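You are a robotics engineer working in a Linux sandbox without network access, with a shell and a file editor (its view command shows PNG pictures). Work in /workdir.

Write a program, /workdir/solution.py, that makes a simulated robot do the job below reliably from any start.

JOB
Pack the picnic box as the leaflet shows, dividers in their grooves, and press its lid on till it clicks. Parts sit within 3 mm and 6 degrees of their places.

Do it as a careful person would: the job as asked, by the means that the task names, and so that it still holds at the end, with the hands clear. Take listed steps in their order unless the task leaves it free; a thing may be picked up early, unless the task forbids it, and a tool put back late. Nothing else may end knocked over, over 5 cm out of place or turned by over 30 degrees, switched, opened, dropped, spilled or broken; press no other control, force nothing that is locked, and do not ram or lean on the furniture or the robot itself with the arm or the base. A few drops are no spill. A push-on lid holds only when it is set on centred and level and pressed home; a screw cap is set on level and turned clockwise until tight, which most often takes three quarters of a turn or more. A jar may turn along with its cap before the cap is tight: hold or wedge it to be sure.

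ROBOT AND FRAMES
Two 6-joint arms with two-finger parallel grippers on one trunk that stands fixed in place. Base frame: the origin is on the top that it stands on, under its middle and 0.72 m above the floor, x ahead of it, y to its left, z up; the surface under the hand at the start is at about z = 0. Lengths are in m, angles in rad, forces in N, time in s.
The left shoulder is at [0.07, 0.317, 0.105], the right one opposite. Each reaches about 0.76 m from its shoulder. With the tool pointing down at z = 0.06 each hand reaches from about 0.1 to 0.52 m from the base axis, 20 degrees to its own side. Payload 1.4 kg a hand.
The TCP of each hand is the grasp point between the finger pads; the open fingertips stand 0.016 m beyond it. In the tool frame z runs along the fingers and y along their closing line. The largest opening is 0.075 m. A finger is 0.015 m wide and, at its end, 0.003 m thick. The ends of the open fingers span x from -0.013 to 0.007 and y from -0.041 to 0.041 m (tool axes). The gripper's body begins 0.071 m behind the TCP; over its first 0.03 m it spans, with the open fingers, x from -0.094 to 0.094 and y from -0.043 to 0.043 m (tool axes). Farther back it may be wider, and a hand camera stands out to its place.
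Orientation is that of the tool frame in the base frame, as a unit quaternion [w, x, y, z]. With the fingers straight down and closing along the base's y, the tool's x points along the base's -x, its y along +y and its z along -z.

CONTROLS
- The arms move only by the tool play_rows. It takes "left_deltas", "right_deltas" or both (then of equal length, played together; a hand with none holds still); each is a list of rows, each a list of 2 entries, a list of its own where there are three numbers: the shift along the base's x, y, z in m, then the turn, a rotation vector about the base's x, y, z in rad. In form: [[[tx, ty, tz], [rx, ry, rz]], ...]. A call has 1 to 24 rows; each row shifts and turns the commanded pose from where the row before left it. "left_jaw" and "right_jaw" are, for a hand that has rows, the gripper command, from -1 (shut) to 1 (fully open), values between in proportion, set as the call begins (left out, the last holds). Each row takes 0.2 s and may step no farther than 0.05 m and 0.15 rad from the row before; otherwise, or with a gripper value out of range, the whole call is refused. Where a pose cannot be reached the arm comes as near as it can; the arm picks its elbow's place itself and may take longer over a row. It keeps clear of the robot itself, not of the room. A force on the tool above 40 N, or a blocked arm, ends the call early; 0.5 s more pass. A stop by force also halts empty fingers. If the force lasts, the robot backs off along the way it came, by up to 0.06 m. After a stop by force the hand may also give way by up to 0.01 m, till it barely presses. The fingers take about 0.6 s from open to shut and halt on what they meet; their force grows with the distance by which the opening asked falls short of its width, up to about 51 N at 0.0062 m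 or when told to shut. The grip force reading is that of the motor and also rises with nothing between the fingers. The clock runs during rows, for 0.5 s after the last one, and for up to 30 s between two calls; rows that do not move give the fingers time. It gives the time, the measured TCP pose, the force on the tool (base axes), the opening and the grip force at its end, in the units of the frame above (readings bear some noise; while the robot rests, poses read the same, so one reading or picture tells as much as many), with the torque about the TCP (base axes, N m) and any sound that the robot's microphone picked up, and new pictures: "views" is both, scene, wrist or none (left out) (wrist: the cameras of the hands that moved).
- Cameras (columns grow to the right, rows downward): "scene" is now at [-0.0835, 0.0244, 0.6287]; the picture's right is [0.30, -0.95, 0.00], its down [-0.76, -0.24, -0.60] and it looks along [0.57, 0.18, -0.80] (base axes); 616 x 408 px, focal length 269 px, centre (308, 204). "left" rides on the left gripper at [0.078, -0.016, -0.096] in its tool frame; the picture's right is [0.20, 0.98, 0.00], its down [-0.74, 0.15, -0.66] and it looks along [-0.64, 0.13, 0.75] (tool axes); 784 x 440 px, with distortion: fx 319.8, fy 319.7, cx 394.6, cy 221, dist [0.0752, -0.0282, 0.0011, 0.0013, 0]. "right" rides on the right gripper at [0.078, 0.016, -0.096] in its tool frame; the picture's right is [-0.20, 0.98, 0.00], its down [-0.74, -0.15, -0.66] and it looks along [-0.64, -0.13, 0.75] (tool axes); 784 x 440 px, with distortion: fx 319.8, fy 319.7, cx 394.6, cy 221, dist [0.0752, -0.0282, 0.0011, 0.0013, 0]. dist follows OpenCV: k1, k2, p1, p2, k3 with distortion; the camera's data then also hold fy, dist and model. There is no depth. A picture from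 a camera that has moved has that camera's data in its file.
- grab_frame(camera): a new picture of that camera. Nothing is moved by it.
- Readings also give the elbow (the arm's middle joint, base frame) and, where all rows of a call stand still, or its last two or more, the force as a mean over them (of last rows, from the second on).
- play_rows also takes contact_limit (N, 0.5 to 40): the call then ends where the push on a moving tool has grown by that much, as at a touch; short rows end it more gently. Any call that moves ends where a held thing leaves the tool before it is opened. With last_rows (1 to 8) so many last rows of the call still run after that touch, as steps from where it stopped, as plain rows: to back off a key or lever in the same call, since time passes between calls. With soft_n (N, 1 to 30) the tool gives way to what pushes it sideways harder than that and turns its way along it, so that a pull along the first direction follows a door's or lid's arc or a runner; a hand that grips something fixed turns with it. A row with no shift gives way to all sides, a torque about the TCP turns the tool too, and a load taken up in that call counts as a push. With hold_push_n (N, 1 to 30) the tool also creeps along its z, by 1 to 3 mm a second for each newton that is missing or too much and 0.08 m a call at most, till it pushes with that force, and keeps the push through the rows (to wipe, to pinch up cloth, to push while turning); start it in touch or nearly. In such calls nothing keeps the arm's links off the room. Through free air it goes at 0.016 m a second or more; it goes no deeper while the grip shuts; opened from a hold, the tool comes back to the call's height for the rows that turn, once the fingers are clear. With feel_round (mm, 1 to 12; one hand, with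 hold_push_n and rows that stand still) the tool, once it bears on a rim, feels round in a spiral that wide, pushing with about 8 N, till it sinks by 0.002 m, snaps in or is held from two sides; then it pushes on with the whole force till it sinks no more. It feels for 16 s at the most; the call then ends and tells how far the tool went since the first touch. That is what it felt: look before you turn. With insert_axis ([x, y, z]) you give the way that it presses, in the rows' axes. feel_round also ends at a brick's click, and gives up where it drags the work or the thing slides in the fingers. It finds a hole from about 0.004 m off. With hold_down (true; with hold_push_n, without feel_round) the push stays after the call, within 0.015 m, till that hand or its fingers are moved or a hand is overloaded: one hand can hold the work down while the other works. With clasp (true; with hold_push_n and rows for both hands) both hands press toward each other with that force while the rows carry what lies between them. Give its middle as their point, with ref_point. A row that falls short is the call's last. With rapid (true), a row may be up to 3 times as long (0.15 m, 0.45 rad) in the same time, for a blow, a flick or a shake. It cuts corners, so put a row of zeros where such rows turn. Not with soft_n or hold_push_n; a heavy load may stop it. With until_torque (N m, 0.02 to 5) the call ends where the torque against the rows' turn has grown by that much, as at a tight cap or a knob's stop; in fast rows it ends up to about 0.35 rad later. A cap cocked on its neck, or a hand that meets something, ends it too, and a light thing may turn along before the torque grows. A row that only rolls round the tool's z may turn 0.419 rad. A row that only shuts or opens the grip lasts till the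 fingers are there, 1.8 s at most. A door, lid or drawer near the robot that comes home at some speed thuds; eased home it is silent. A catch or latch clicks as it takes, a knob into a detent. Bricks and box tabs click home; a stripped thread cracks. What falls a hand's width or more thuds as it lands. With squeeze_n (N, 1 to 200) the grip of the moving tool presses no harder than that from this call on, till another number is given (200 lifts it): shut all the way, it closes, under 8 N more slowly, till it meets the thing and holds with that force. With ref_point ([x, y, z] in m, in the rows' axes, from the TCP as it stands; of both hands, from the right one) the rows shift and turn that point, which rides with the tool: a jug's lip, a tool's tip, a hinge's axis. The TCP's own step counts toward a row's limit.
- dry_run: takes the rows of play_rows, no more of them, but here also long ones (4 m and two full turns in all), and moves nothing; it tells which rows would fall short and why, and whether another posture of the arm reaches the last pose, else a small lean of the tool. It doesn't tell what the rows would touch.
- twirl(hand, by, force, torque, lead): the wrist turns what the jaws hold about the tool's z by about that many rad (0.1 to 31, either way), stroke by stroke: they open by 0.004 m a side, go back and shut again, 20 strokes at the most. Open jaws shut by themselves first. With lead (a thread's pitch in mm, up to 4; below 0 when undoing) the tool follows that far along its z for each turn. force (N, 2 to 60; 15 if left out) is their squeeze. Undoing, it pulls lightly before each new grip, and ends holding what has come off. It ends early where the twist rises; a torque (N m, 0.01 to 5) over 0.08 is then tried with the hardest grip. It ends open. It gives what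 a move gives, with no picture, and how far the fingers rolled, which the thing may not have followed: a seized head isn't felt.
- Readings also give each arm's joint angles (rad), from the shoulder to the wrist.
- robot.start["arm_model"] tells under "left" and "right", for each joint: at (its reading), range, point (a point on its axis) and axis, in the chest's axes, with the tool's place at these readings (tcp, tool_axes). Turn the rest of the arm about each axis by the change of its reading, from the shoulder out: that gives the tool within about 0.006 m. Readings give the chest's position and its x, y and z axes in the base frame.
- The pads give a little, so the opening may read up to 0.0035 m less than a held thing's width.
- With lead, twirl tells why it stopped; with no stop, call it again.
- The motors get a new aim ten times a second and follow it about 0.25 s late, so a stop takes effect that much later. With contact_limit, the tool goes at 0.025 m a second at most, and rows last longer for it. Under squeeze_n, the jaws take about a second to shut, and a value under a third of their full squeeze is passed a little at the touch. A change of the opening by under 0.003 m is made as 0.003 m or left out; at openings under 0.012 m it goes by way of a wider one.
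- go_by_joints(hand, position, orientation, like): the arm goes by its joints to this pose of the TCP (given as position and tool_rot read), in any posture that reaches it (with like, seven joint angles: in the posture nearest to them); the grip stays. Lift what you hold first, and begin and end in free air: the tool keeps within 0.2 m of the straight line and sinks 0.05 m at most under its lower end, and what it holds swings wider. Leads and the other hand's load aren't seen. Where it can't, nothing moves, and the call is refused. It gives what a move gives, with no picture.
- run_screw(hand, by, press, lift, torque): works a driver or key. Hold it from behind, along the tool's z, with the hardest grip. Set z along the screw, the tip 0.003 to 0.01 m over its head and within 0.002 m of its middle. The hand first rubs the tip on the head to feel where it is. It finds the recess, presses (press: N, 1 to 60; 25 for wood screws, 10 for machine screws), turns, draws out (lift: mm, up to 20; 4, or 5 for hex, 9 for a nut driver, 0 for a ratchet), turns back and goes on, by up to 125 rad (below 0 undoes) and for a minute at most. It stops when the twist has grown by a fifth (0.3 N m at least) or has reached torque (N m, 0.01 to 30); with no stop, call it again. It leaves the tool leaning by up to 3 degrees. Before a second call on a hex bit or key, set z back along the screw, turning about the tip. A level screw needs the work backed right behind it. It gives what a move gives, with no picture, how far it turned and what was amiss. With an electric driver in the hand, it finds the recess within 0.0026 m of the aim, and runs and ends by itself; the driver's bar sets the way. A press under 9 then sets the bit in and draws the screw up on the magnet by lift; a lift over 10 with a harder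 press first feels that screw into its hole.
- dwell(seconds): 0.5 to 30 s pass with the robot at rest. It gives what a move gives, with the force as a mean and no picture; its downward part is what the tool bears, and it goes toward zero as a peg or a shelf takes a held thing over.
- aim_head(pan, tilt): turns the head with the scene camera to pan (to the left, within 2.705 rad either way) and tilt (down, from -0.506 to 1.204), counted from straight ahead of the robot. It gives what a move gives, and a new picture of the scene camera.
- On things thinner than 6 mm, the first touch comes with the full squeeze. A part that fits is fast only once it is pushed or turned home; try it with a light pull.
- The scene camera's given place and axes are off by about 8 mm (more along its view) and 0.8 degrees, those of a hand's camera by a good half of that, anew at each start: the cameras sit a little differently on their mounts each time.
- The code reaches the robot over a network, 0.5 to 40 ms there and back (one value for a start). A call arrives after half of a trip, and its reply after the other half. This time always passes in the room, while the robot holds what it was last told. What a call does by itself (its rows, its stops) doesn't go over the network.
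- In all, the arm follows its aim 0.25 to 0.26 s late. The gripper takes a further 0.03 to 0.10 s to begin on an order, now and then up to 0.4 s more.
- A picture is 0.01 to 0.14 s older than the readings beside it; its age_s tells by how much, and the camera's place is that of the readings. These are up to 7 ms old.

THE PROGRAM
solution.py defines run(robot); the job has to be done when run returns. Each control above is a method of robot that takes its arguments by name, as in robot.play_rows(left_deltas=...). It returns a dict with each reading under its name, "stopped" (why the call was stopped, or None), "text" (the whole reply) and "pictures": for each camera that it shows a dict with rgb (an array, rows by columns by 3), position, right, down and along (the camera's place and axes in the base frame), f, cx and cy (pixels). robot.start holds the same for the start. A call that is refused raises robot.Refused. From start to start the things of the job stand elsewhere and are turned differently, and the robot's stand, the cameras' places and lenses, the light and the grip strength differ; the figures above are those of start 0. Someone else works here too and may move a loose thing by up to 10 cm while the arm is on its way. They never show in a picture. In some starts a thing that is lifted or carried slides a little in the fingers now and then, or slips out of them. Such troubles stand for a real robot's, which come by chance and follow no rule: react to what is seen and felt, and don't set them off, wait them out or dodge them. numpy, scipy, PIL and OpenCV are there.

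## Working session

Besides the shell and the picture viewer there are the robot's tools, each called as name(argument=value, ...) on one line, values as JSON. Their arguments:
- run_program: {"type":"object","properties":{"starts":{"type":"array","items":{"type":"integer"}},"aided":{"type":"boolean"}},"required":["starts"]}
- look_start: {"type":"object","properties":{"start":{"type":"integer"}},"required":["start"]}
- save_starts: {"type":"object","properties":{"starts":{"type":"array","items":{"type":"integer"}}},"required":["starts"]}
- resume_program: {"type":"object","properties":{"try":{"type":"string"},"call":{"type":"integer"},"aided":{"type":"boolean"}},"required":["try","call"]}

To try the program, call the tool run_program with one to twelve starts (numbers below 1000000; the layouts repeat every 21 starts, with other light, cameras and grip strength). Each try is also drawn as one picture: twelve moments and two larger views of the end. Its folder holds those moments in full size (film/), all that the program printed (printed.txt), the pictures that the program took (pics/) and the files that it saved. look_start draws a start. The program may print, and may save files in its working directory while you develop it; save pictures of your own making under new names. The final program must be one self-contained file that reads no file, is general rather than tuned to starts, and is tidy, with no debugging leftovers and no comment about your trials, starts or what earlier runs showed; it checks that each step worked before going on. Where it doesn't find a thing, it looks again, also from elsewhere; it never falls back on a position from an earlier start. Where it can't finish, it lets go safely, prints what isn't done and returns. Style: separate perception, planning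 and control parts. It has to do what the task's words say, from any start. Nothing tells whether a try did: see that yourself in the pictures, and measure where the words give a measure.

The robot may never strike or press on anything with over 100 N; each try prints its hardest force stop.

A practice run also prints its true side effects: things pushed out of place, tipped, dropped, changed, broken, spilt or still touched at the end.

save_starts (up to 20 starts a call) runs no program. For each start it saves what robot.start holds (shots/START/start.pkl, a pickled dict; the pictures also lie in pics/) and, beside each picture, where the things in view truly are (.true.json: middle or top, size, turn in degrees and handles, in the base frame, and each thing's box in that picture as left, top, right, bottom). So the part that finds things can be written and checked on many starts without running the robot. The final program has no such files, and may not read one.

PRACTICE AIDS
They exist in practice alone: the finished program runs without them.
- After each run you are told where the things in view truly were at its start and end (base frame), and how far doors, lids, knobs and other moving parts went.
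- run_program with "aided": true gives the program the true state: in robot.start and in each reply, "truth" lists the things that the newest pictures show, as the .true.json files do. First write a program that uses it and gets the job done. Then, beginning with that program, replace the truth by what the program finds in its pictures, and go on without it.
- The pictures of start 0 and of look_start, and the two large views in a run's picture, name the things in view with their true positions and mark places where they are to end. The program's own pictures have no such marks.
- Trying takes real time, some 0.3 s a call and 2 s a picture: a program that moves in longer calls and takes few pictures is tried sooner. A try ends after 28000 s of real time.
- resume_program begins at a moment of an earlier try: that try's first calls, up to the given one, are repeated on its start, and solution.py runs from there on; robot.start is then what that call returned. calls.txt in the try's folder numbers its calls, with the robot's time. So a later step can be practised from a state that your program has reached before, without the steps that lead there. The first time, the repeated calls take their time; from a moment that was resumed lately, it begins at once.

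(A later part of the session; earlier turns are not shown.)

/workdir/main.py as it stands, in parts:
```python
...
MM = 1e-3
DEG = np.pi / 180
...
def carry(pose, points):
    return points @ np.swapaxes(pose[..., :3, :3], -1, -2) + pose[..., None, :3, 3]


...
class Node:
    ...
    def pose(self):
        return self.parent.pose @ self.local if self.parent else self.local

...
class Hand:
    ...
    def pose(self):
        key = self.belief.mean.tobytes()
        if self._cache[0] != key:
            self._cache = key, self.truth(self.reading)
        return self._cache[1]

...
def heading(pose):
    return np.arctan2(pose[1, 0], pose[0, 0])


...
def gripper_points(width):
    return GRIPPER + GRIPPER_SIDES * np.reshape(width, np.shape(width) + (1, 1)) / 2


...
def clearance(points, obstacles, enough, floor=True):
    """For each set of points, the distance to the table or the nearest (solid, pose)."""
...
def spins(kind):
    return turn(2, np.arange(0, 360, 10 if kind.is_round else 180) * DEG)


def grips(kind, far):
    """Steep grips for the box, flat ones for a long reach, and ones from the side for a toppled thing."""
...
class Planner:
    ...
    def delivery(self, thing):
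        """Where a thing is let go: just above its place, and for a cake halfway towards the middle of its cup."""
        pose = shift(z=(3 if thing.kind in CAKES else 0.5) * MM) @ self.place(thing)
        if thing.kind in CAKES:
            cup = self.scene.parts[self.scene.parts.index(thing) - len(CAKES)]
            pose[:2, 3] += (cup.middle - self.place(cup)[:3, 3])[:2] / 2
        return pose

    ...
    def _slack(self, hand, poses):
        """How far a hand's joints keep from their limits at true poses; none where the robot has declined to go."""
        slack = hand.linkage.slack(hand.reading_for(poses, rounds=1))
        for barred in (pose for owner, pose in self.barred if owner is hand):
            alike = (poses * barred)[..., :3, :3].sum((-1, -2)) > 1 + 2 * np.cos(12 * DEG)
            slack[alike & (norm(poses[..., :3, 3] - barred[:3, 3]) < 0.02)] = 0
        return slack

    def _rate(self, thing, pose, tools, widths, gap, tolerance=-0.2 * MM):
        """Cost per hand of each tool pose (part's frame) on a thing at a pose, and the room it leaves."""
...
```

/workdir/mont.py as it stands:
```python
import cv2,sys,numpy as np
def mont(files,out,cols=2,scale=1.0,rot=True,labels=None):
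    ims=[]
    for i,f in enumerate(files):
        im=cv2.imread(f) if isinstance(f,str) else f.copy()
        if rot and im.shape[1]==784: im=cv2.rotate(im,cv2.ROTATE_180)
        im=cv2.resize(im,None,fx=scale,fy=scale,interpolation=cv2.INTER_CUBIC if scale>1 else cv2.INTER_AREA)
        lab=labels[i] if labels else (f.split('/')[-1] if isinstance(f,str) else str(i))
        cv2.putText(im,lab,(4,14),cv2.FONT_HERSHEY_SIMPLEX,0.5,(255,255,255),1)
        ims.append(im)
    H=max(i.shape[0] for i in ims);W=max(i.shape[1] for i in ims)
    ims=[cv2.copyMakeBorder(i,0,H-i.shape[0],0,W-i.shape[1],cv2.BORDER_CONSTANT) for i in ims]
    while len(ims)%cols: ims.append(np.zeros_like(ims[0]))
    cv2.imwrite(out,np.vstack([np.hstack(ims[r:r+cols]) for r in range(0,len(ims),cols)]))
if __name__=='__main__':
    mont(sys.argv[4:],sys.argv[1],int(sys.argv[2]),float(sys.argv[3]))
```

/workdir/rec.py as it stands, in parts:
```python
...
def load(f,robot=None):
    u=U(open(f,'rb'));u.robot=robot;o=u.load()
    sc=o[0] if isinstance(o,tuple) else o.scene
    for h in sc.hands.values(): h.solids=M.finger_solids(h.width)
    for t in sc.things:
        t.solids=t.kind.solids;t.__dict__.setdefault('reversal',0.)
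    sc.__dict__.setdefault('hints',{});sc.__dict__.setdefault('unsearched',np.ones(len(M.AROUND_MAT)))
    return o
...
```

run_program(starts=[19,69,70,73,74,75,80,64], aided=true)

```text
start 19: the program ran to its end; ended at 802 s after 595 calls; force stops 0; side effects: none; picture: runs/034_start19/film.png
truly, at the start (base frame, m): seaweed rice roll middle [0.656, 0.658, 0.019], turned 125.0 degrees; long divider middle [0.297, 0.021, 0.026], turned -135.0 degrees; short divider middle [0.269, 0.049, 0.026], turned -135.0 degrees; sauce bottle middle [0.177, 0.042, 0.026], turned -38.0 degrees; seaweed rice roll middle [0.452, 0.65, 0.015], turned -83.0 degrees; seaweed rice roll middle [0.526, 0.544, 0.021], turned 51.0 degrees; seaweed rice roll middle [0.315, 0.432, 0.015], turned 137.0 degrees; fluted cup middle [0.236, 0.512, 0.011], turned 53.0 degrees; rice cake middle [0.242, 0.385, 0.016], turned -122.0 degrees; fluted cup middle [0.137, 0.248, 0.011], turned 60.0 degrees; rice cake middle [0.161, 0.346, 0.016], turned 174.0 degrees; omelette slice middle [0.338, -0.008, 0.021], turned 112.0 degrees; omelette slice middle [0.262, 0.132, 0.021], turned 22.0 degrees; snap lid middle [0.741, 0.49, 0.03], turned 142.0 degrees; flags drawer middle [0.437, -0.414, 0.042], slid to 0.0 (shut 0.0, open 0.22); candles drawer middle [0.437, -0.414, -0.098], slid to 0.0 (shut 0.0, open 0.22)
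truly, at the end (base frame, m): seaweed rice roll middle [0.377, 0.162, 0.025], turned 24.0 degrees; long divider middle [0.405, 0.223, 0.027], turned 45.0 degrees; short divider middle [0.363, 0.243, 0.027], turned 135.0 degrees; sauce bottle middle [0.318, 0.198, 0.03], turned 72.0 degrees; seaweed rice roll middle [0.407, 0.191, 0.025], turned -158.0 degrees; seaweed rice roll middle [0.438, 0.221, 0.025], turned 12.0 degrees; seaweed rice roll middle [0.467, 0.25, 0.025], turned 77.0 degrees; fluted cup middle [0.421, 0.299, 0.021], turned 22.0 degrees; rice cake middle [0.421, 0.301, 0.029], turned 109.0 degrees; fluted cup middle [0.385, 0.264, 0.021], turned -6.0 degrees; rice cake middle [0.384, 0.263, 0.029], turned -113.0 degrees; omelette slice middle [0.352, 0.232, 0.025], turned -135.0 degrees; omelette slice middle [0.336, 0.216, 0.025], turned 45.0 degrees; snap lid middle [0.392, 0.237, 0.051], turned 45.0 degrees; picnic box middle [0.392, 0.237, 0.019], turned -135.0 degrees; picnic lunch kit board middle [0.438, 0.297, 0.009], turned -135.0 degrees
truly, parts that move: flags drawer slides from 0 (shut) to 220 (open) mm: 0 at the start, 0 to 0 on the way, 0 at the end; candles drawer slides from 0 (shut) to 220 (open) mm: 0 at the start, 0 to 0 on the way, 0 at the end
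Setback with the roll: the fingers did not close on it
Setback with the omelette: the omelette is not where it was
The box is packed and its lid has clicked home.

start 69: the program ran to its end; ended at 899 s after 665 calls; force stops 1, the hardest at 54 N; side effects: none; picture: runs/034_start69/film.png
truly, at the start (base frame, m): seaweed rice roll middle [0.535, 0.62, 0.019], turned 166.0 degrees; long divider middle [0.297, 0.021, 0.026], turned -135.0 degrees; short divider middle [0.269, 0.049, 0.026], turned -135.0 degrees; sauce bottle middle [0.198, 0.041, 0.026], turned -72.0 degrees; seaweed rice roll middle [0.569, 0.74, 0.015], turned 125.0 degrees; seaweed rice roll middle [0.541, 0.534, 0.021], turned -135.0 degrees; seaweed rice roll middle [0.368, 0.587, 0.015], turned 153.0 degrees; fluted cup middle [0.456, 0.414, 0.017], turned 22.0 degrees; rice cake middle [0.296, 0.303, 0.022], turned -9.0 degrees; fluted cup middle [0.242, 0.385, 0.011], turned 114.0 degrees; rice cake middle [0.136, 0.078, 0.022], turned 153.0 degrees; omelette slice middle [0.242, 0.171, 0.021], turned -19.0 degrees; omelette slice middle [0.152, 0.004, 0.019], turned -179.0 degrees; snap lid middle [0.654, 0.463, 0.031], turned -135.0 degrees; flags drawer middle [0.437, -0.414, 0.042], slid to 0.0 (shut 0.0, open 0.22); cupcake middle [0.532, -0.409, 0.192]
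truly, at the end (base frame, m): seaweed rice roll middle [0.44, 0.224, 0.025], turned 106.0 degrees; long divider middle [0.408, 0.226, 0.027], turned -135.0 degrees; short divider middle [0.367, 0.247, 0.027], turned 135.0 degrees; sauce bottle middle [0.321, 0.202, 0.03], turned -10.0 degrees; seaweed rice roll middle [0.409, 0.195, 0.025], turned -7.0 degrees; seaweed rice roll middle [0.467, 0.253, 0.025], turned 164.0 degrees; seaweed rice roll middle [0.381, 0.165, 0.025], turned 132.0 degrees; fluted cup middle [0.423, 0.302, 0.021], turned 35.0 degrees; rice cake middle [0.424, 0.303, 0.029], turned -169.0 degrees; fluted cup middle [0.388, 0.268, 0.021], turned 94.0 degrees; rice cake middle [0.388, 0.266, 0.029], turned -98.0 degrees; omelette slice middle [0.357, 0.238, 0.039], turned -135.0 degrees; omelette slice middle [0.339, 0.219, 0.019], turned -23.0 degrees; snap lid middle [0.396, 0.24, 0.053], turned -136.0 degrees; picnic box middle [0.396, 0.24, 0.019], turned -135.0 degrees; picnic lunch kit board middle [0.439, 0.297, 0.009], turned -135.0 degrees
truly, parts that move: flags drawer slides from 0 (shut) to 220 (open) mm: 0 at the start, 0 to 0 on the way, 0 at the end
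Setback with the omelette: the omelette is not where it was
Setback with the omelette: stopped in row 13 (left hand): the force on the tool passed its limit at 54 N (the readings are from after the stop); the commanded pose is now the measured one
Setback with the omelette: the hand does not get where it should
Setback with the omelette: the hand does not get where it should
Setback with the omelette: the hand does not get where it should
Setback with the omelette: the hand does not get where it should
Setback with the omelette: the hand does not get where it should
Setback with the omelette: the omelette is not where it was
Not done: omelette, omelette

start 70: the program ran to its end; ended at 1096 s after 785 calls; force stops 0; side effects: none; picture: runs/034_start70/film.png
truly, at the start (base frame, m): seaweed rice roll middle [0.558, 0.562, 0.021], turned -145.0 degrees; long divider middle [0.297, 0.021, 0.026], turned -135.0 degrees; short divider middle [0.269, 0.049, 0.026], turned -135.0 degrees; sauce bottle middle [0.19, 0.052, 0.026], turned 36.0 degrees; seaweed rice roll middle [0.571, 0.706, 0.015], turned 57.0 degrees; seaweed rice roll middle [0.48, 0.596, 0.015], turned -46.0 degrees; seaweed rice roll middle [0.498, 0.464, 0.021], turned 176.0 degrees; fluted cup middle [0.368, 0.416, 0.017], turned -28.0 degrees; rice cake middle [0.298, 0.364, 0.022], turned -118.0 degrees; fluted cup middle [0.105, 0.15, 0.017], turned 77.0 degrees; rice cake middle [0.164, 0.375, 0.016], turned 145.0 degrees; omelette slice middle [0.249, 0.102, 0.021], turned 78.0 degrees; omelette slice middle [0.352, 0.011, 0.021], turned -116.0 degrees; snap lid middle [0.684, 0.481, 0.031], turned -33.0 degrees; flags drawer middle [0.437, -0.414, 0.042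], slid to 0.0 (shut 0.0, open 0.22); candles drawer middle [0.437, -0.414, -0.098], slid to 0.0 (shut 0.0, open 0.22)
truly, at the end (base frame, m): seaweed rice roll middle [0.433, 0.218, 0.025], turned 156.0 degrees; long divider middle [0.402, 0.22, 0.027], turned -135.0 degrees; short divider middle [0.36, 0.24, 0.027], turned 135.0 degrees; sauce bottle middle [0.189, 0.052, 0.026], turned 36.0 degrees; seaweed rice roll middle [0.375, 0.158, 0.025], turned 64.0 degrees; seaweed rice roll middle [0.464, 0.248, 0.025], turned -113.0 degrees; seaweed rice roll middle [0.405, 0.188, 0.025], turned -176.0 degrees; fluted cup middle [0.416, 0.297, 0.021], turned 92.0 degrees; rice cake middle [0.415, 0.296, 0.03], turned -162.0 degrees; fluted cup middle [0.38, 0.262, 0.021], turned -114.0 degrees; rice cake middle [0.38, 0.261, 0.03], turned 172.0 degrees; omelette slice middle [0.249, 0.102, 0.021], turned 78.0 degrees; omelette slice middle [0.352, 0.011, 0.021], turned -116.0 degrees; snap lid middle [0.684, 0.481, 0.031], turned -33.0 degrees; picnic box middle [0.389, 0.234, 0.019], turned -135.0 degrees; picnic lunch kit board middle [0.438, 0.297, 0.009], turned -135.0 degrees
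truly, parts that move: flags drawer slides from 0 (shut) to 220 (open) mm: 0 at the start, 0 to 0 on the way, 0 at the end; candles drawer slides from 0 (shut) to 220 (open) mm: 0 at the start, 0 to 0 on the way, 0 at the end
Setback with the roll: it was something else
Setback with the roll: it was something else
Setback with the roll: it was something else
Setback with the roll: no grip reaches it
Setback with the roll: it was something else
Setback with the roll: it was something else
Setback with the roll: the roll is not where it was
Setback with the pink cake: it is not seen in the fingers
The pink cake has slipped out of the fingers.
Setback with the omelette: it was something else
ABORT

start 73: the program ran to its end; ended at 96 s after 83 calls; force stops 0; side effects: none; picture: runs/034_start73/film.png
truly, at the start (base frame, m): seaweed rice roll middle [0.208, 0.358, 0.021], turned -87.0 degrees; long divider middle [0.445, -0.325, 0.026], turned -90.0 degrees; short divider middle [0.405, -0.325, 0.026], turned -90.0 degrees; sauce bottle middle [0.373, -0.33, 0.026], turned 13.0 degrees; seaweed rice roll middle [0.333, 0.386, 0.018], turned 147.0 degrees; seaweed rice roll middle [0.229, 0.207, 0.021], turned 67.0 degrees; seaweed rice roll middle [0.232, 0.145, 0.021], turned -179.0 degrees; fluted cup middle [0.114, -0.012, 0.011], turned -86.0 degrees; rice cake middle [0.184, -0.192, 0.016], turned 41.0 degrees; fluted cup middle [0.152, -0.095, 0.011], turned 103.0 degrees; omelette slice middle [0.301, -0.264, 0.021], turned -52.0 degrees; omelette slice middle [0.315, -0.325, 0.021], turned -90.0 degrees; snap lid middle [0.385, 0.24, 0.031], turned -90.0 degrees; picnic box middle [0.36, -0.102, 0.019], turned -90.0 degrees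; picnic lunch kit board middle [0.35, -0.03, 0.009], turned -90.0 degrees; teal class t-shirt middle [0.303, 0.534, 0.032], its own corners (two of the hem, then the upper outer ends) [[0.224, 0.53, 0.001], [0.296, 0.538, 0.001], [0.352, 0.436, 0.001], [0.248, 0.611, 0.001]], the middle of its top edge [0.387, 0.512, 0.005], 21% lying open
truly, at the end (base frame, m): seaweed rice roll middle [0.208, 0.358, 0.021], turned -87.0 degrees; long divider middle [0.379, -0.101, 0.027], turned -90.0 degrees; short divider middle [0.405, -0.325, 0.026], turned -90.0 degrees; sauce bottle middle [0.373, -0.33, 0.026], turned 13.0 degrees; seaweed rice roll middle [0.333, 0.386, 0.018], turned 147.0 degrees; seaweed rice roll middle [0.229, 0.207, 0.021], turned 67.0 degrees; seaweed rice roll middle [0.232, 0.145, 0.021], turned -179.0 degrees; fluted cup middle [0.114, -0.012, 0.011], turned -86.0 degrees; rice cake middle [0.184, -0.192, 0.016], turned 41.0 degrees; fluted cup middle [0.152, -0.095, 0.011], turned 103.0 degrees; rice cake middle [0.277, -0.42, 0.022], turned -154.0 degrees; omelette slice middle [0.301, -0.264, 0.021], turned -52.0 degrees; omelette slice middle [0.315, -0.325, 0.021], turned -90.0 degrees; snap lid middle [0.385, 0.24, 0.031], turned -90.0 degrees; picnic box middle [0.359, -0.102, 0.019], turned -90.0 degrees; teal class t-shirt middle [0.303, 0.534, 0.032], its own corners (two of the hem, then the upper outer ends) [[0.224, 0.53, 0.001], [0.296, 0.538, 0.001], [0.352, 0.436, 0.001], [0.248, 0.611, 0.001]], the middle of its top edge [0.387, 0.512, 0.005], 21% lying open
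Setback with the short divider: no grip reaches it
Setback with the short divider: no grip reaches it
Setback with the short divider: no grip reaches it
Setback with the short divider: no grip reaches it
Setback with the short divider: no grip reaches it
Setback with the short divider: no grip reaches it
Setback with the short divider: no grip reaches it
Setback with the short divider: no grip reaches it
Setback with the short divider: no grip reaches it
ABORT

start 74: the program ran to its end; ended at 874 s after 661 calls; force stops 0; side effects: none; picture: runs/034_start74/film.png
truly, at the start (base frame, m): seaweed rice roll middle [0.648, 0.646, 0.021], turned -109.0 degrees; long divider middle [0.297, 0.021, 0.026], turned -135.0 degrees; short divider middle [0.269, 0.049, 0.026], turned -135.0 degrees; sauce bottle middle [0.239, 0.064, 0.026], turned 7.0 degrees; seaweed rice roll middle [0.549, 0.663, 0.015], turned -79.0 degrees; seaweed rice roll middle [0.554, 0.515, 0.021], turned -37.0 degrees; seaweed rice roll middle [0.412, 0.406, 0.021], turned -139.0 degrees; fluted cup middle [0.257, 0.483, 0.011], turned 107.0 degrees; rice cake middle [0.142, 0.237, 0.016], turned 121.0 degrees; fluted cup middle [0.222, 0.311, 0.015], turned -35.0 degrees; rice cake middle [0.103, 0.129, 0.022], turned -136.0 degrees; omelette slice middle [0.222, 0.148, 0.021], turned 73.0 degrees; omelette slice middle [0.18, 0.009, 0.021], turned 158.0 degrees; snap lid middle [0.679, 0.45, 0.031], turned -123.0 degrees; flags drawer middle [0.437, -0.414, 0.042], slid to 0.0 (shut 0.0, open 0.22); cupcake middle [0.532, -0.409, 0.192]
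truly, at the end (base frame, m): seaweed rice roll middle [0.376, 0.164, 0.025], turned 48.0 degrees; long divider middle [0.405, 0.225, 0.027], turned -135.0 degrees; short divider middle [0.363, 0.245, 0.027], turned 135.0 degrees; sauce bottle middle [0.317, 0.202, 0.03], turned 81.0 degrees; seaweed rice roll middle [0.408, 0.193, 0.025], turned 162.0 degrees; seaweed rice roll middle [0.438, 0.224, 0.025], turned 93.0 degrees; seaweed rice roll middle [0.468, 0.252, 0.025], turned 168.0 degrees; fluted cup middle [0.419, 0.302, 0.021], turned 73.0 degrees; rice cake middle [0.42, 0.302, 0.029], turned -138.0 degrees; fluted cup middle [0.383, 0.266, 0.021], turned -105.0 degrees; rice cake middle [0.384, 0.265, 0.029], turned -131.0 degrees; omelette slice middle [0.352, 0.233, 0.025], turned -133.0 degrees; omelette slice middle [0.337, 0.219, 0.025], turned -135.0 degrees; snap lid middle [0.392, 0.239, 0.051], turned -135.0 degrees; picnic box middle [0.392, 0.239, 0.019], turned -135.0 degrees; picnic lunch kit board middle [0.438, 0.297, 0.009], turned -135.0 degrees
truly, parts that move: flags drawer slides from 0 (shut) to 220 (open) mm: 0 at the start, 0 to 0 on the way, 0 at the end
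The box is packed and its lid has clicked home.

start 75: the program ran to its end; ended at 687 s after 533 calls; force stops 0; side effects: none; picture: runs/034_start75/film.png
truly, at the start (base frame, m): seaweed rice roll middle [0.644, 0.653, 0.021], turned -58.0 degrees; long divider middle [0.297, 0.021, 0.026], turned -135.0 degrees; short divider middle [0.269, 0.049, 0.026], turned -135.0 degrees; sauce bottle middle [0.354, 0.004, 0.026], turned 154.0 degrees; seaweed rice roll middle [0.501, 0.726, 0.015], turned 125.0 degrees; seaweed rice roll middle [0.499, 0.567, 0.021], turned 49.0 degrees; seaweed rice roll middle [0.448, 0.449, 0.021], turned -116.0 degrees; fluted cup middle [0.346, 0.565, 0.011], turned -143.0 degrees; rice cake middle [0.136, 0.204, 0.022], turned -133.0 degrees; fluted cup middle [0.235, 0.321, 0.015], turned -43.0 degrees; rice cake middle [0.256, 0.45, 0.016], turned -76.0 degrees; omelette slice middle [0.247, 0.156, 0.021], turned -135.0 degrees; omelette slice middle [0.23, 0.101, 0.021], turned 144.0 degrees; snap lid middle [0.712, 0.465, 0.031], turned 131.0 degrees; flags drawer middle [0.437, -0.414, 0.042], slid to 0.0 (shut 0.0, open 0.22); cupcake middle [0.532, -0.409, 0.192]
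truly, at the end (base frame, m): seaweed rice roll middle [0.377, 0.162, 0.025], turned -113.0 degrees; long divider middle [0.405, 0.223, 0.027], turned -135.0 degrees; short divider middle [0.363, 0.242, 0.027], turned -45.0 degrees; sauce bottle middle [0.318, 0.199, 0.03], turned -118.0 degrees; seaweed rice roll middle [0.409, 0.192, 0.025], turned -119.0 degrees; seaweed rice roll middle [0.437, 0.221, 0.025], turned 52.0 degrees; seaweed rice roll middle [0.466, 0.25, 0.025], turned 172.0 degrees; fluted cup middle [0.416, 0.296, 0.021], turned -44.0 degrees; rice cake middle [0.418, 0.297, 0.029], turned 124.0 degrees; fluted cup middle [0.383, 0.262, 0.021], turned -112.0 degrees; rice cake middle [0.384, 0.264, 0.029], turned -10.0 degrees; omelette slice middle [0.352, 0.23, 0.025], turned 45.0 degrees; omelette slice middle [0.337, 0.217, 0.025], turned 45.0 degrees; snap lid middle [0.392, 0.236, 0.051], turned 45.0 degrees; picnic box middle [0.392, 0.236, 0.019], turned -135.0 degrees; picnic lunch kit board middle [0.438, 0.297, 0.009], turned -135.0 degrees
truly, parts that move: flags drawer slides from 0 (shut) to 220 (open) mm: 0 at the start, 0 to 0 on the way, 0 at the end
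Setback with the lid: it has not snapped on
Setback with the lid: it has not snapped on
The box is packed and its lid has clicked home.

start 80: the program ran to its end; ended at 820 s after 607 calls; force stops 0; side effects: none; picture: runs/034_start80/film.png
truly, at the start (base frame, m): seaweed rice roll middle [0.27, 0.362, 0.021], turned 54.0 degrees; long divider middle [0.445, -0.325, 0.026], turned -90.0 degrees; short divider middle [0.405, -0.325, 0.026], turned -90.0 degrees; sauce bottle middle [0.337, -0.366, 0.026], turned 145.0 degrees; seaweed rice roll middle [0.139, 0.209, 0.015], turned -65.0 degrees; seaweed rice roll middle [0.232, 0.15, 0.021], turned 53.0 degrees; fluted cup middle [0.109, 0.028, 0.011], turned 128.0 degrees; rice cake middle [0.161, -0.26, 0.016], turned -130.0 degrees; fluted cup middle [0.257, -0.263, 0.017], turned -84.0 degrees; rice cake middle [0.249, -0.382, 0.022], turned -164.0 degrees; omelette slice middle [0.315, -0.265, 0.021], turned -90.0 degrees; omelette slice middle [0.313, -0.458, 0.015], turned 91.0 degrees; snap lid middle [0.385, 0.24, 0.031], turned -90.0 degrees; picnic box middle [0.36, -0.102, 0.019], turned -90.0 degrees; picnic lunch kit board middle [0.35, -0.03, 0.009], turned -90.0 degrees; teal class t-shirt middle [0.303, 0.534, 0.032], its own corners (two of the hem, then the upper outer ends) [[0.224, 0.53, 0.001], [0.296, 0.538, 0.001], [0.352, 0.436, 0.001], [0.248, 0.611, 0.001]], the middle of its top edge [0.387, 0.512, 0.005], 21% lying open
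truly, at the end (base frame, m): seaweed rice roll middle [0.402, -0.134, 0.025], turned 106.0 degrees; long divider middle [0.379, -0.111, 0.027], turned 89.0 degrees; short divider middle [0.335, -0.126, 0.027], turned 180.0 degrees; sauce bottle middle [0.334, -0.189, 0.03], turned -106.0 degrees; seaweed rice roll middle [0.401, -0.174, 0.025], turned 26.0 degrees; seaweed rice roll middle [0.401, -0.048, 0.025], turned 178.0 degrees; seaweed rice roll middle [0.404, -0.089, 0.025], turned -75.0 degrees; fluted cup middle [0.336, -0.046, 0.021], turned 101.0 degrees; rice cake middle [0.336, -0.047, 0.029], turned -82.0 degrees; fluted cup middle [0.334, -0.097, 0.021], turned -20.0 degrees; rice cake middle [0.336, -0.097, 0.029], turned 140.0 degrees; omelette slice middle [0.334, -0.141, 0.025], turned -91.0 degrees; omelette slice middle [0.334, -0.164, 0.025], turned 89.0 degrees; snap lid middle [0.36, -0.11, 0.051], turned -91.0 degrees; teal class t-shirt middle [0.303, 0.534, 0.032], its own corners (two of the hem, then the upper outer ends) [[0.224, 0.53, 0.001], [0.296, 0.538, 0.001], [0.352, 0.436, 0.001], [0.248, 0.611, 0.001]], the middle of its top edge [0.387, 0.512, 0.005], 21% lying open; picnic box middle [0.36, -0.11, 0.019], turned -91.0 degrees
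Setback with the long divider: it has not found its second groove
The box is packed and its lid has clicked home.

start 64: the program ran to its end; ended at 720 s after 536 calls; force stops 0; side effects: none; picture: runs/034_start64/film.png
truly, at the start (base frame, m): seaweed rice roll middle [0.61, 0.596, 0.021], turned 89.0 degrees; long divider middle [0.297, 0.021, 0.026], turned -135.0 degrees; short divider middle [0.269, 0.049, 0.026], turned -135.0 degrees; sauce bottle middle [0.256, 0.08, 0.026], turned -147.0 degrees; seaweed rice roll middle [0.544, 0.695, 0.015], turned 108.0 degrees; seaweed rice roll middle [0.21, 0.397, 0.015], turned -78.0 degrees; seaweed rice roll middle [0.372, 0.492, 0.015], turned 126.0 degrees; fluted cup middle [0.402, 0.414, 0.017], turned -162.0 degrees; fluted cup middle [0.194, 0.203, 0.017], turned -78.0 degrees; rice cake middle [0.038, 0.128, 0.016], turned 38.0 degrees; omelette slice middle [0.179, 0.01, 0.021], turned -56.0 degrees; omelette slice middle [0.114, 0.019, 0.015], turned 149.0 degrees; snap lid middle [0.654, 0.463, 0.031], turned -135.0 degrees; flags drawer middle [0.437, -0.414, 0.042], slid to 0.0 (shut 0.0, open 0.22); candles drawer middle [0.437, -0.414, -0.098], slid to 0.0 (shut 0.0, open 0.22); picnic lunch kit board middle [0.438, 0.297, 0.009], turned -135.0 degrees
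truly, at the end (base frame, m): seaweed rice roll middle [0.376, 0.159, 0.025], turned -72.0 degrees; long divider middle [0.403, 0.22, 0.027], turned 45.0 degrees; short divider middle [0.361, 0.24, 0.027], turned 135.0 degrees; sauce bottle middle [0.316, 0.195, 0.03], turned -59.0 degrees; seaweed rice roll middle [0.404, 0.189, 0.025], turned -150.0 degrees; seaweed rice roll middle [0.465, 0.247, 0.025], turned -119.0 degrees; seaweed rice roll middle [0.435, 0.217, 0.025], turned -96.0 degrees; fluted cup middle [0.417, 0.295, 0.021], turned -156.0 degrees; rice cake middle [0.419, 0.298, 0.029], turned 51.0 degrees; fluted cup middle [0.382, 0.26, 0.021], turned -49.0 degrees; rice cake middle [0.381, 0.26, 0.029], turned -163.0 degrees; omelette slice middle [0.334, 0.212, 0.025], turned 43.0 degrees; omelette slice middle [0.349, 0.227, 0.025], turned -135.0 degrees; snap lid middle [0.39, 0.233, 0.051], turned -135.0 degrees; picnic box middle [0.39, 0.233, 0.019], turned -135.0 degrees; picnic lunch kit board middle [0.438, 0.297, 0.009], turned -135.0 degrees
truly, parts that move: flags drawer slides from 0 (shut) to 220 (open) mm: 0 at the start, 0 to 0 on the way, 0 at the end; candles drawer slides from 0 (shut) to 220 (open) mm: 0 at the start, 0 to 0 on the way, 0 at the end
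Setback with the omelette: stopped in row 11 (left hand): the held thing left the tool; the commanded pose is now the measured one
The box is packed and its lid has clicked home.
```

```bash
cd /workdir; awk 'NR%8==1' mon.txt; python3 lg.py 34 | cut -c1-1500; python3 fin.py 34
```

```text
20:58:02 382 3602 0.46 1
21:02:02 1139 2844 0.74 17
21:06:02 1061 2922 0.66 15
21:10:03 1072 2911 0.92 15
21:14:03 1127 2857 0.91 15
21:18:03 1120 2864 0.48 15
21:22:03 1145 2839 0.75 15
21:26:04 1104 2879 1.02 15
21:30:04 1154 2830 0.95 15
21:34:05 938 3046 0.44 11
21:38:05 512 3472 0.24 5
21:42:06 412 3572 0.15 2
## 19 | 0 box  | 6 LD l10° h1.8 =0.12 | 54 SD l0° h-0.9 =0.19 | 99 roll l10° =0.21 | 122 roll l20° =0.48 | 148 roll l20° =0.14 | 173 roll l54°> !the fingers did not close on i | 183 roll l64°> | 233 lid =aside | 244 roll l47°> =aside | 273 roll l0° =0.14 | 298 BC l8° =0.71[-1.8 1. 0.2 0.2 -0.5 0.] | 323 RC l37°> =aside | 343 RC l10° =0.60 | 363 RC ok0.6 | 363 PC l0° =0.41 | 386 GC l36°> =aside | 407 GC l1° =0.70[0.8 2. -0. 0. 0.2 -0.] | 428 GC l0° =0.31 | 464 OM l10°> !the OM is not where it was | 467 OM l22° =0.29 | 492 OM l10° =0.08 | 517 BO l9° =0.31 | 537 box .19 .18 .13 .16 .18 .23 .32 .42 .60 .38 .23 .15 .15 | 543 lid l62°> =aside | 567 lid l20° =0.17
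## 64 | 0 box  | 6 LD l10° h2.7 h2.5 =0.44 | 63 SD l0° h-1.3 =0.21 | 112 roll l10° =0.06 | 135 roll l0° =0.21 | 160 roll l41°> =aside | 183 roll l0° =0.56 | 210 roll l47°> =aside | 229 roll l0° =0.12 | 255 BC l8° =0.34 | 275 RC l10° =0.29 | 295 PC b l14° =aside | 367 PC l1° =0.56 | 388 GC l0° =0.03 | 409 OM l20° !stopped in row 11 (left hand): | 422 OM =0.08 | 437 OM l9° =0.15 | 458 BO l10° =0.21 | 478 box .18 .19 .37 .24 .61 .34 .19 .19 .96 .19 .17 .29 .12 | 484 PC ok0.83 | 487 lid l47°> =aside | 509 lid l20° =0.44
## 69 | 0 box  | 6 LD l0° h0.3 =0.51 | 56 SD l0° h-3. =0.20 | 109 roll l21° =0.35 | 141 roll l33°> l30°> =aside | 166 roll l15° =0.06 | 189 roll l54°> =aside | 211 roll l0° =0.23 | 234 roll l15° =0.22 | 259 BC l8° =0.27 | 281 RC l3° =0.61[-1.8 -0.5 0. 0.9 1.1 -0.] | 301 RC ok0.61 | 301 PC l1° =0.10 | 325 GC l1° =0.38 | 350 OM l15° =0.90[2.7 -0.2 0. -0.5 -0.4 0.5] | 382 OM l11° =5.14[14.2 -4.1 4.5 -1.9 1.3 -0.2] | 407 OM l11° !the OM is not where it was | 411 OM l8° =0.91[-2.7 0.3 0.1 -0.2 -0. 0.2] | 442 OM l19° !stopped in row 13 (left hand): | 459 OM l36°> !the hand does not get where it++++ | 525 OM ok14.92 | 526 BO l0° =0.30 | 548 box .24 .14 .88 .23 .53 .18 .32 .50 .64 .32 1.52 14.87 .29 | 554 OM l14° =0.80[-2.1 -1.1 -0. -0.1 0.1 -0.1] | 596 OM ok0.8 | 596 OM ok14.94 | 596 box .23 .14? .89 .25 .55 .23 .29 .50 .64 .35 inf? 14.96 .35 | 602 SD ok0.42 | 605 OM l1°> !the OM is not where it was | 611 OM ok19.74 | 617 OM ok14.95 | 617 lid l47°> =aside | 639 lid l20° =1.56[-0.5 0.6 3.4 -1. -0.5 -0.3]
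## 70 | 0 box  | 6 LD l0° h2.5 h2.8 h2.1 =0.17 | 100 SD l0° h-1.2 =0.19 | 180 roll !it was something else++ | 198 roll l20° =0.44 | 223 roll l28° !no grip reaches it | 226 roll l30° =0.45 | 259 roll !it was something else+ | 291 roll b b b b b b b l3°> !the roll is not where it was | 364 roll l0° =0.27 | 441 roll l47°> =aside | 507 roll l0° =0.35 | 528 BC l1° =0.30 | 550 RC l2° =0.47 | 606 PC l2° !it is not seen in the fingers | 656 PC l1° =0.46 | 725 GC l13° =1.01[-1.7 -2.5 -0.1 -0.5 0.1 -0.] | 750 GC l0° =0.21 | 779 OM !it was something else | 785 OM
## 73 | 0 box  | 6 LD r0° h-0.3 =0.62[-0.4 1.8 -0.1 0. -0. -0.2] | 53 LD ok0.62 | 53 SD !no grip reaches it++++++++ | 83 SD
## 74 | 0 box  | 6 LD l0° h0.3 =0.85[0.3 2.5 0.2 -0.2 0.1 0.] | 52 LD l10° h-0.2 =0.53 | 100 SD l0° h-1. =0.42 | 153 roll l10° =0.68[-0.6 1.9 0.3 -0. 0. -0.] | 186 roll l15° =0.81[2.4 0.6 0.1 0. -0.3 0.] | 219 roll l1° =0.46 | 254 roll l41°> =aside | 276 roll l10° =0.66[-0.8 1.8 0.4 -0.6 0. 0.] | 299 roll ok0.66 | 299 roll l54°> =aside | 319 roll l0° =0.10 | 344 BC l9° =0.99[-2.7 1.1 0.2 -0.6 -0.6 -0.] | 372 BC l10° =0.56 | 400 RC l8° =0.50 | 422 PC r41°> r36°> b r43°> r45°> =aside | 456 PC l1° =0.48 | 478 GC l0° =1.13[-3.3 -0.9 0.1 -0.4 -0.1 -0.] | 503 GC l0° =0.23 | 533 OM l16° =0.49 | 557 OM l10° =0.17 | 580 BO l10° =0.59 | 602 box .38 .31 .73 .76 .60 .31 .42 .38 .51 .44 .43 .36 .62 | 608 lid l54°> =aside | 630 lid l20° =0.60
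## 75 | 0 box  | 6 LD l0° h1.2 =0.16 | 52 SD l0° h-1.1 =0.03 | 97 roll l10° =0.42 | 121 roll l15° =0.43 | 147 roll l40°> =aside | 176 roll l0° =0.33 | 197 roll l54°> =aside | 220 roll l0° =0.48 | 245 BC l2° =0.49 | 271 RC l9° =0.35 | 291 PC l1° =0.32 | 314 GC l1° =0.89[1.3 2.3 -0.2 -0.5 0. -0.] | 343 GC l0° =0.10 | 378 OM l16° =0.41 | 402 OM l0° =0.16 | 425 BO l10° =0.12 | 445 box .18 .09 .40 .41 .48 .49 .37 .20 .51 .25 .33 .46 .09 | 451 lid l59°> =aside | 469 lid l20° !it has not snapped on | 496 lid !it has not snapped on | 515 lid =0.79[-2.3 0.1 0.6 -0.2 -0.2 -0.]
## 80 | 0 box  | 6 LD r10° h2.5 h2.4 !it has not found its second gr | 45 LD h2.3 h2.4 =0.75[0.4 2.2 -0.1 -0.1 0.1 0.1] | 93 SD r0° h-1.2 =0.12 | 140 roll r29° =0.69[0.2 -2. -0. 0.2 0. 0.] | 165 roll ok0.66 | 168 roll l1°> =aside | 188 roll r20° =0.81[1.4 -2. -0. 0.3 0.2 -0.] | 212 roll ok1.15 | 218 roll r0° =0.37 | 243 roll l1°> =aside | 275 roll r0° =0.23 | 301 BC r12° =0.51 | 321 RC r2° =0.36 | 343 PC b b r36°> =aside | 368 PC r1° =0.25 | 393 GC r2° =0.13 | 417 OM r15° =0.31 | 444 OM r2° =0.20 | 475 BO r10° =0.20 | 495 box .21 .21 1.00 1.18 .34 .40 .31 .15 .38 1.24 .31 .19 .17 | 501 roll ok0.74 | 504 roll r1° =0.37 | 533 GC r1° =0.69[1.9 0.9 0.2 -0.1 -0. -0.] | 563 GC ok0.69 | 563 box .22 .21 .99 .42 .61 .31 .32 .19 .39 .41 .30 .20 .17 | 569 roll ok0.25 | 572 lid l20° =0.72[-2.1 0.4 0.4 -0. 0.1 -0.1]
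19 LD(0.7 0.1) SD(0.3 -0.2) ro(0.8 0.3) ro(-0.2 0.3) ro(0.9 -0.4) ro(0.6 -1.1) cu(-0.3 1.7) cu(-1.1 1.0) ca(-1.8 0.3 z14) ca(0.3 1.0 z14) om(-0.5 0.3) om(0.2 0.3) bo(0.4 0.3)
64 LD(0.0 -0.6) SD(-0.4 -1.0) ro(0.1 -0.4) ro(0.5 -0.4) ro(0.2 -2.5) ro(-0.8 -1.1) cu(1.1 0.3) cu(-0.4 0.3) ca(-2.5 -0.5 z14) ca(0.3 -0.5 z14) om(0.9 0.3) om(0.2 0.3 y-2) bo(-0.3 -0.5)
69 LD(1.4 -0.6) SD(-0.4 -1.0 t3) ro(3.6 -2.5) ro(1.2 -1.1) ro(1.6 -2.5) ro(0.6 -1.1) cu(1.1 0.3) cu(-1.1 -0.5) ca(-0.3 0.3 z14) ca(0.3 1.0 z14) om(-3.3 -1.2 t27 z22) om(1.0 -0.5 y22 t90) bo(0.4 -1.2)
70 LD(0.7 0.1) SD(0.3 -0.2) ro(0.1 -0.4) ro(1.2 -1.1) ro(0.2 0.3) ro(0.6 0.3) cu(0.4 -0.5) cu(-0.4 -1.2) ca(1.8 -0.5 z14) ca(0.3 -0.5 z14)
73 LD(-1.0 1.0)
74 LD(0.7 0.1) SD(0.3 -0.2) ro(0.1 1.0) ro(-0.9 -0.4) ro(0.2 0.3) ro(1.3 -1.8) cu(0.4 -0.5) cu(0.3 -0.5) ca(-0.3 0.3 z14) ca(0.3 1.0 z14) om(0.2 1.0 y2) om(-1.2 0.3) bo(-0.3 -1.9)
75 LD(-0.0 -0.6) SD(0.3 -0.2) ro(0.8 -1.1) ro(-0.2 -1.1) ro(-1.9 -0.4) ro(-0.1 -1.8) cu(4.6 -0.5) cu(1.0 0.3) ca(2.5 0.3 z14) ca(-1.1 -0.5 z14) om(0.2 1.0) om(-1.9 -0.5) bo(-1.0 -1.2)
80 LD(0.7 0.0) SD(0.4 -0.2) ro(0.3 -3.6) ro(-0.8 0.1) ro(2.3 -1.1) ro(0.3 -1.4) cu(0.4 -0.1) cu(0.5 -1.2) ca(1.4 -0.1 z14) ca(0.4 0.8 z14) om(-0.9 -0.5) om(0.2 -0.1) bo(-0.1 0.4)
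```

```bash
cd /workdir; cat > a.py <<'E'
import rec,main as M,numpy as np,glob
from main import *
np.set_printoptions(precision=3,linewidth=200)
f=sorted(glob.glob('runs/034_start73/snap/cp*.pkl'))[-1]
pk=rec.load(f);sc=pk.scene;pl=pk.planner
for t in sc.things:
    if t.known: print(t.kind.name,t.middle,t.sure,t.lost,'tilt %.1f'%(np.arccos(t.pose[2,2])/DEG),'yaw %.0f'%(heading(t.pose)/DEG))
t=sc.parts[1];h=sc.hands['right']
for g in grips(t.kind,False):
    for s in spins(t.kind):
        P=t.pose@s@g.tool;pts=carry(P,gripper_points(g.span+7*MM))
        r=[(round(clearance(pts[None],[(so,o.pose) for so in o.solids],.01,floor=False)[0]*1e3,1),o.kind.name) for o in sc.things if o.known and o is not t]
        print('tilt %.0f'%(np.arccos(-P[2,2])/DEG),pl._slack(h,P[None]),min(r),pl._rate(t,pl.delivery(t),(s@g.tool)[None],g.span,1.5*MM)[0].ravel())
E
python3 a.py; python3 rv.py 34.73 1 784 440 56 59 2>&1 | tail -3
```

```text
mat [ 0.342 -0.034  0.003] True False tilt 0.0 yaw -90
box [ 0.352 -0.106  0.02 ] True False tilt 0.1 yaw -89
long divider [ 0.372 -0.105  0.027] True False tilt 0.5 yaw -90
short divider [ 0.399 -0.329  0.026] False False tilt 0.0 yaw -90
roll [0.321 0.382 0.02 ] False False tilt 90.8 yaw -160
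roll [0.219 0.205 0.024] False False tilt 91.7 yaw 168
roll [0.226 0.144 0.021] False False tilt 0.9 yaw -91
roll [ 0.377 -0.328  0.024] False False tilt 86.3 yaw -67
blue cup [ 0.105 -0.016  0.011] False False tilt 0.5 yaw -90
red cup [ 0.146 -0.099  0.012] True False tilt 1.7 yaw -93
pink cake [ 0.175 -0.198  0.015] True False tilt 3.3 yaw -87
omelette [ 0.309 -0.329  0.02 ] True False tilt 0.5 yaw -90
omelette [ 0.295 -0.268  0.021] True False tilt 1.0 yaw -52
bottle [ 0.367 -0.334  0.026] True False tilt 0.3 yaw -87
lid [0.376 0.237 0.03 ] False False tilt 0.1 yaw -90
leaflet [ 0.601 -0.05   0.131] False False tilt 30.0 yaw -88
rack [ 0.419 -0.329  0.012] False False tilt 0.0 yaw -90
cloth [0.252 0.575 0.022] False False tilt 0.0 yaw 0
tilt 0 [0.562] (np.float64(-5.4), 'roll') [1000.       0.068]
tilt 0 [0.488] (np.float64(-5.2), 'roll') [1000. 1000.]
tilt 0 [0.547] (np.float64(-4.2), 'roll') [1000.       0.076]
tilt 0 [0.488] (np.float64(-4.8), 'roll') [1000. 1000.]
tilt 10 [0.57] (np.float64(-5.8), 'roll') [1000.       0.068]
tilt 10 [0.394] (np.float64(-5.6), 'roll') [1000. 1000.]
tilt 10 [0.554] (np.float64(-4.9), 'roll') [1000.      0.07]
tilt 10 [0.394] (np.float64(-4.7), 'roll') [1000. 1000.]
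tilt 20 [0.558] (np.float64(-5.5), 'roll') [0.878 0.192]
tilt 20 [0.292] (np.float64(-5.2), 'roll') [1000. 1000.]
tilt 20 [0.543] (np.float64(-5.1), 'roll') [0.935 0.192]
tilt 20 [0.292] (np.float64(-4.5), 'roll') [1000. 1000.]
```

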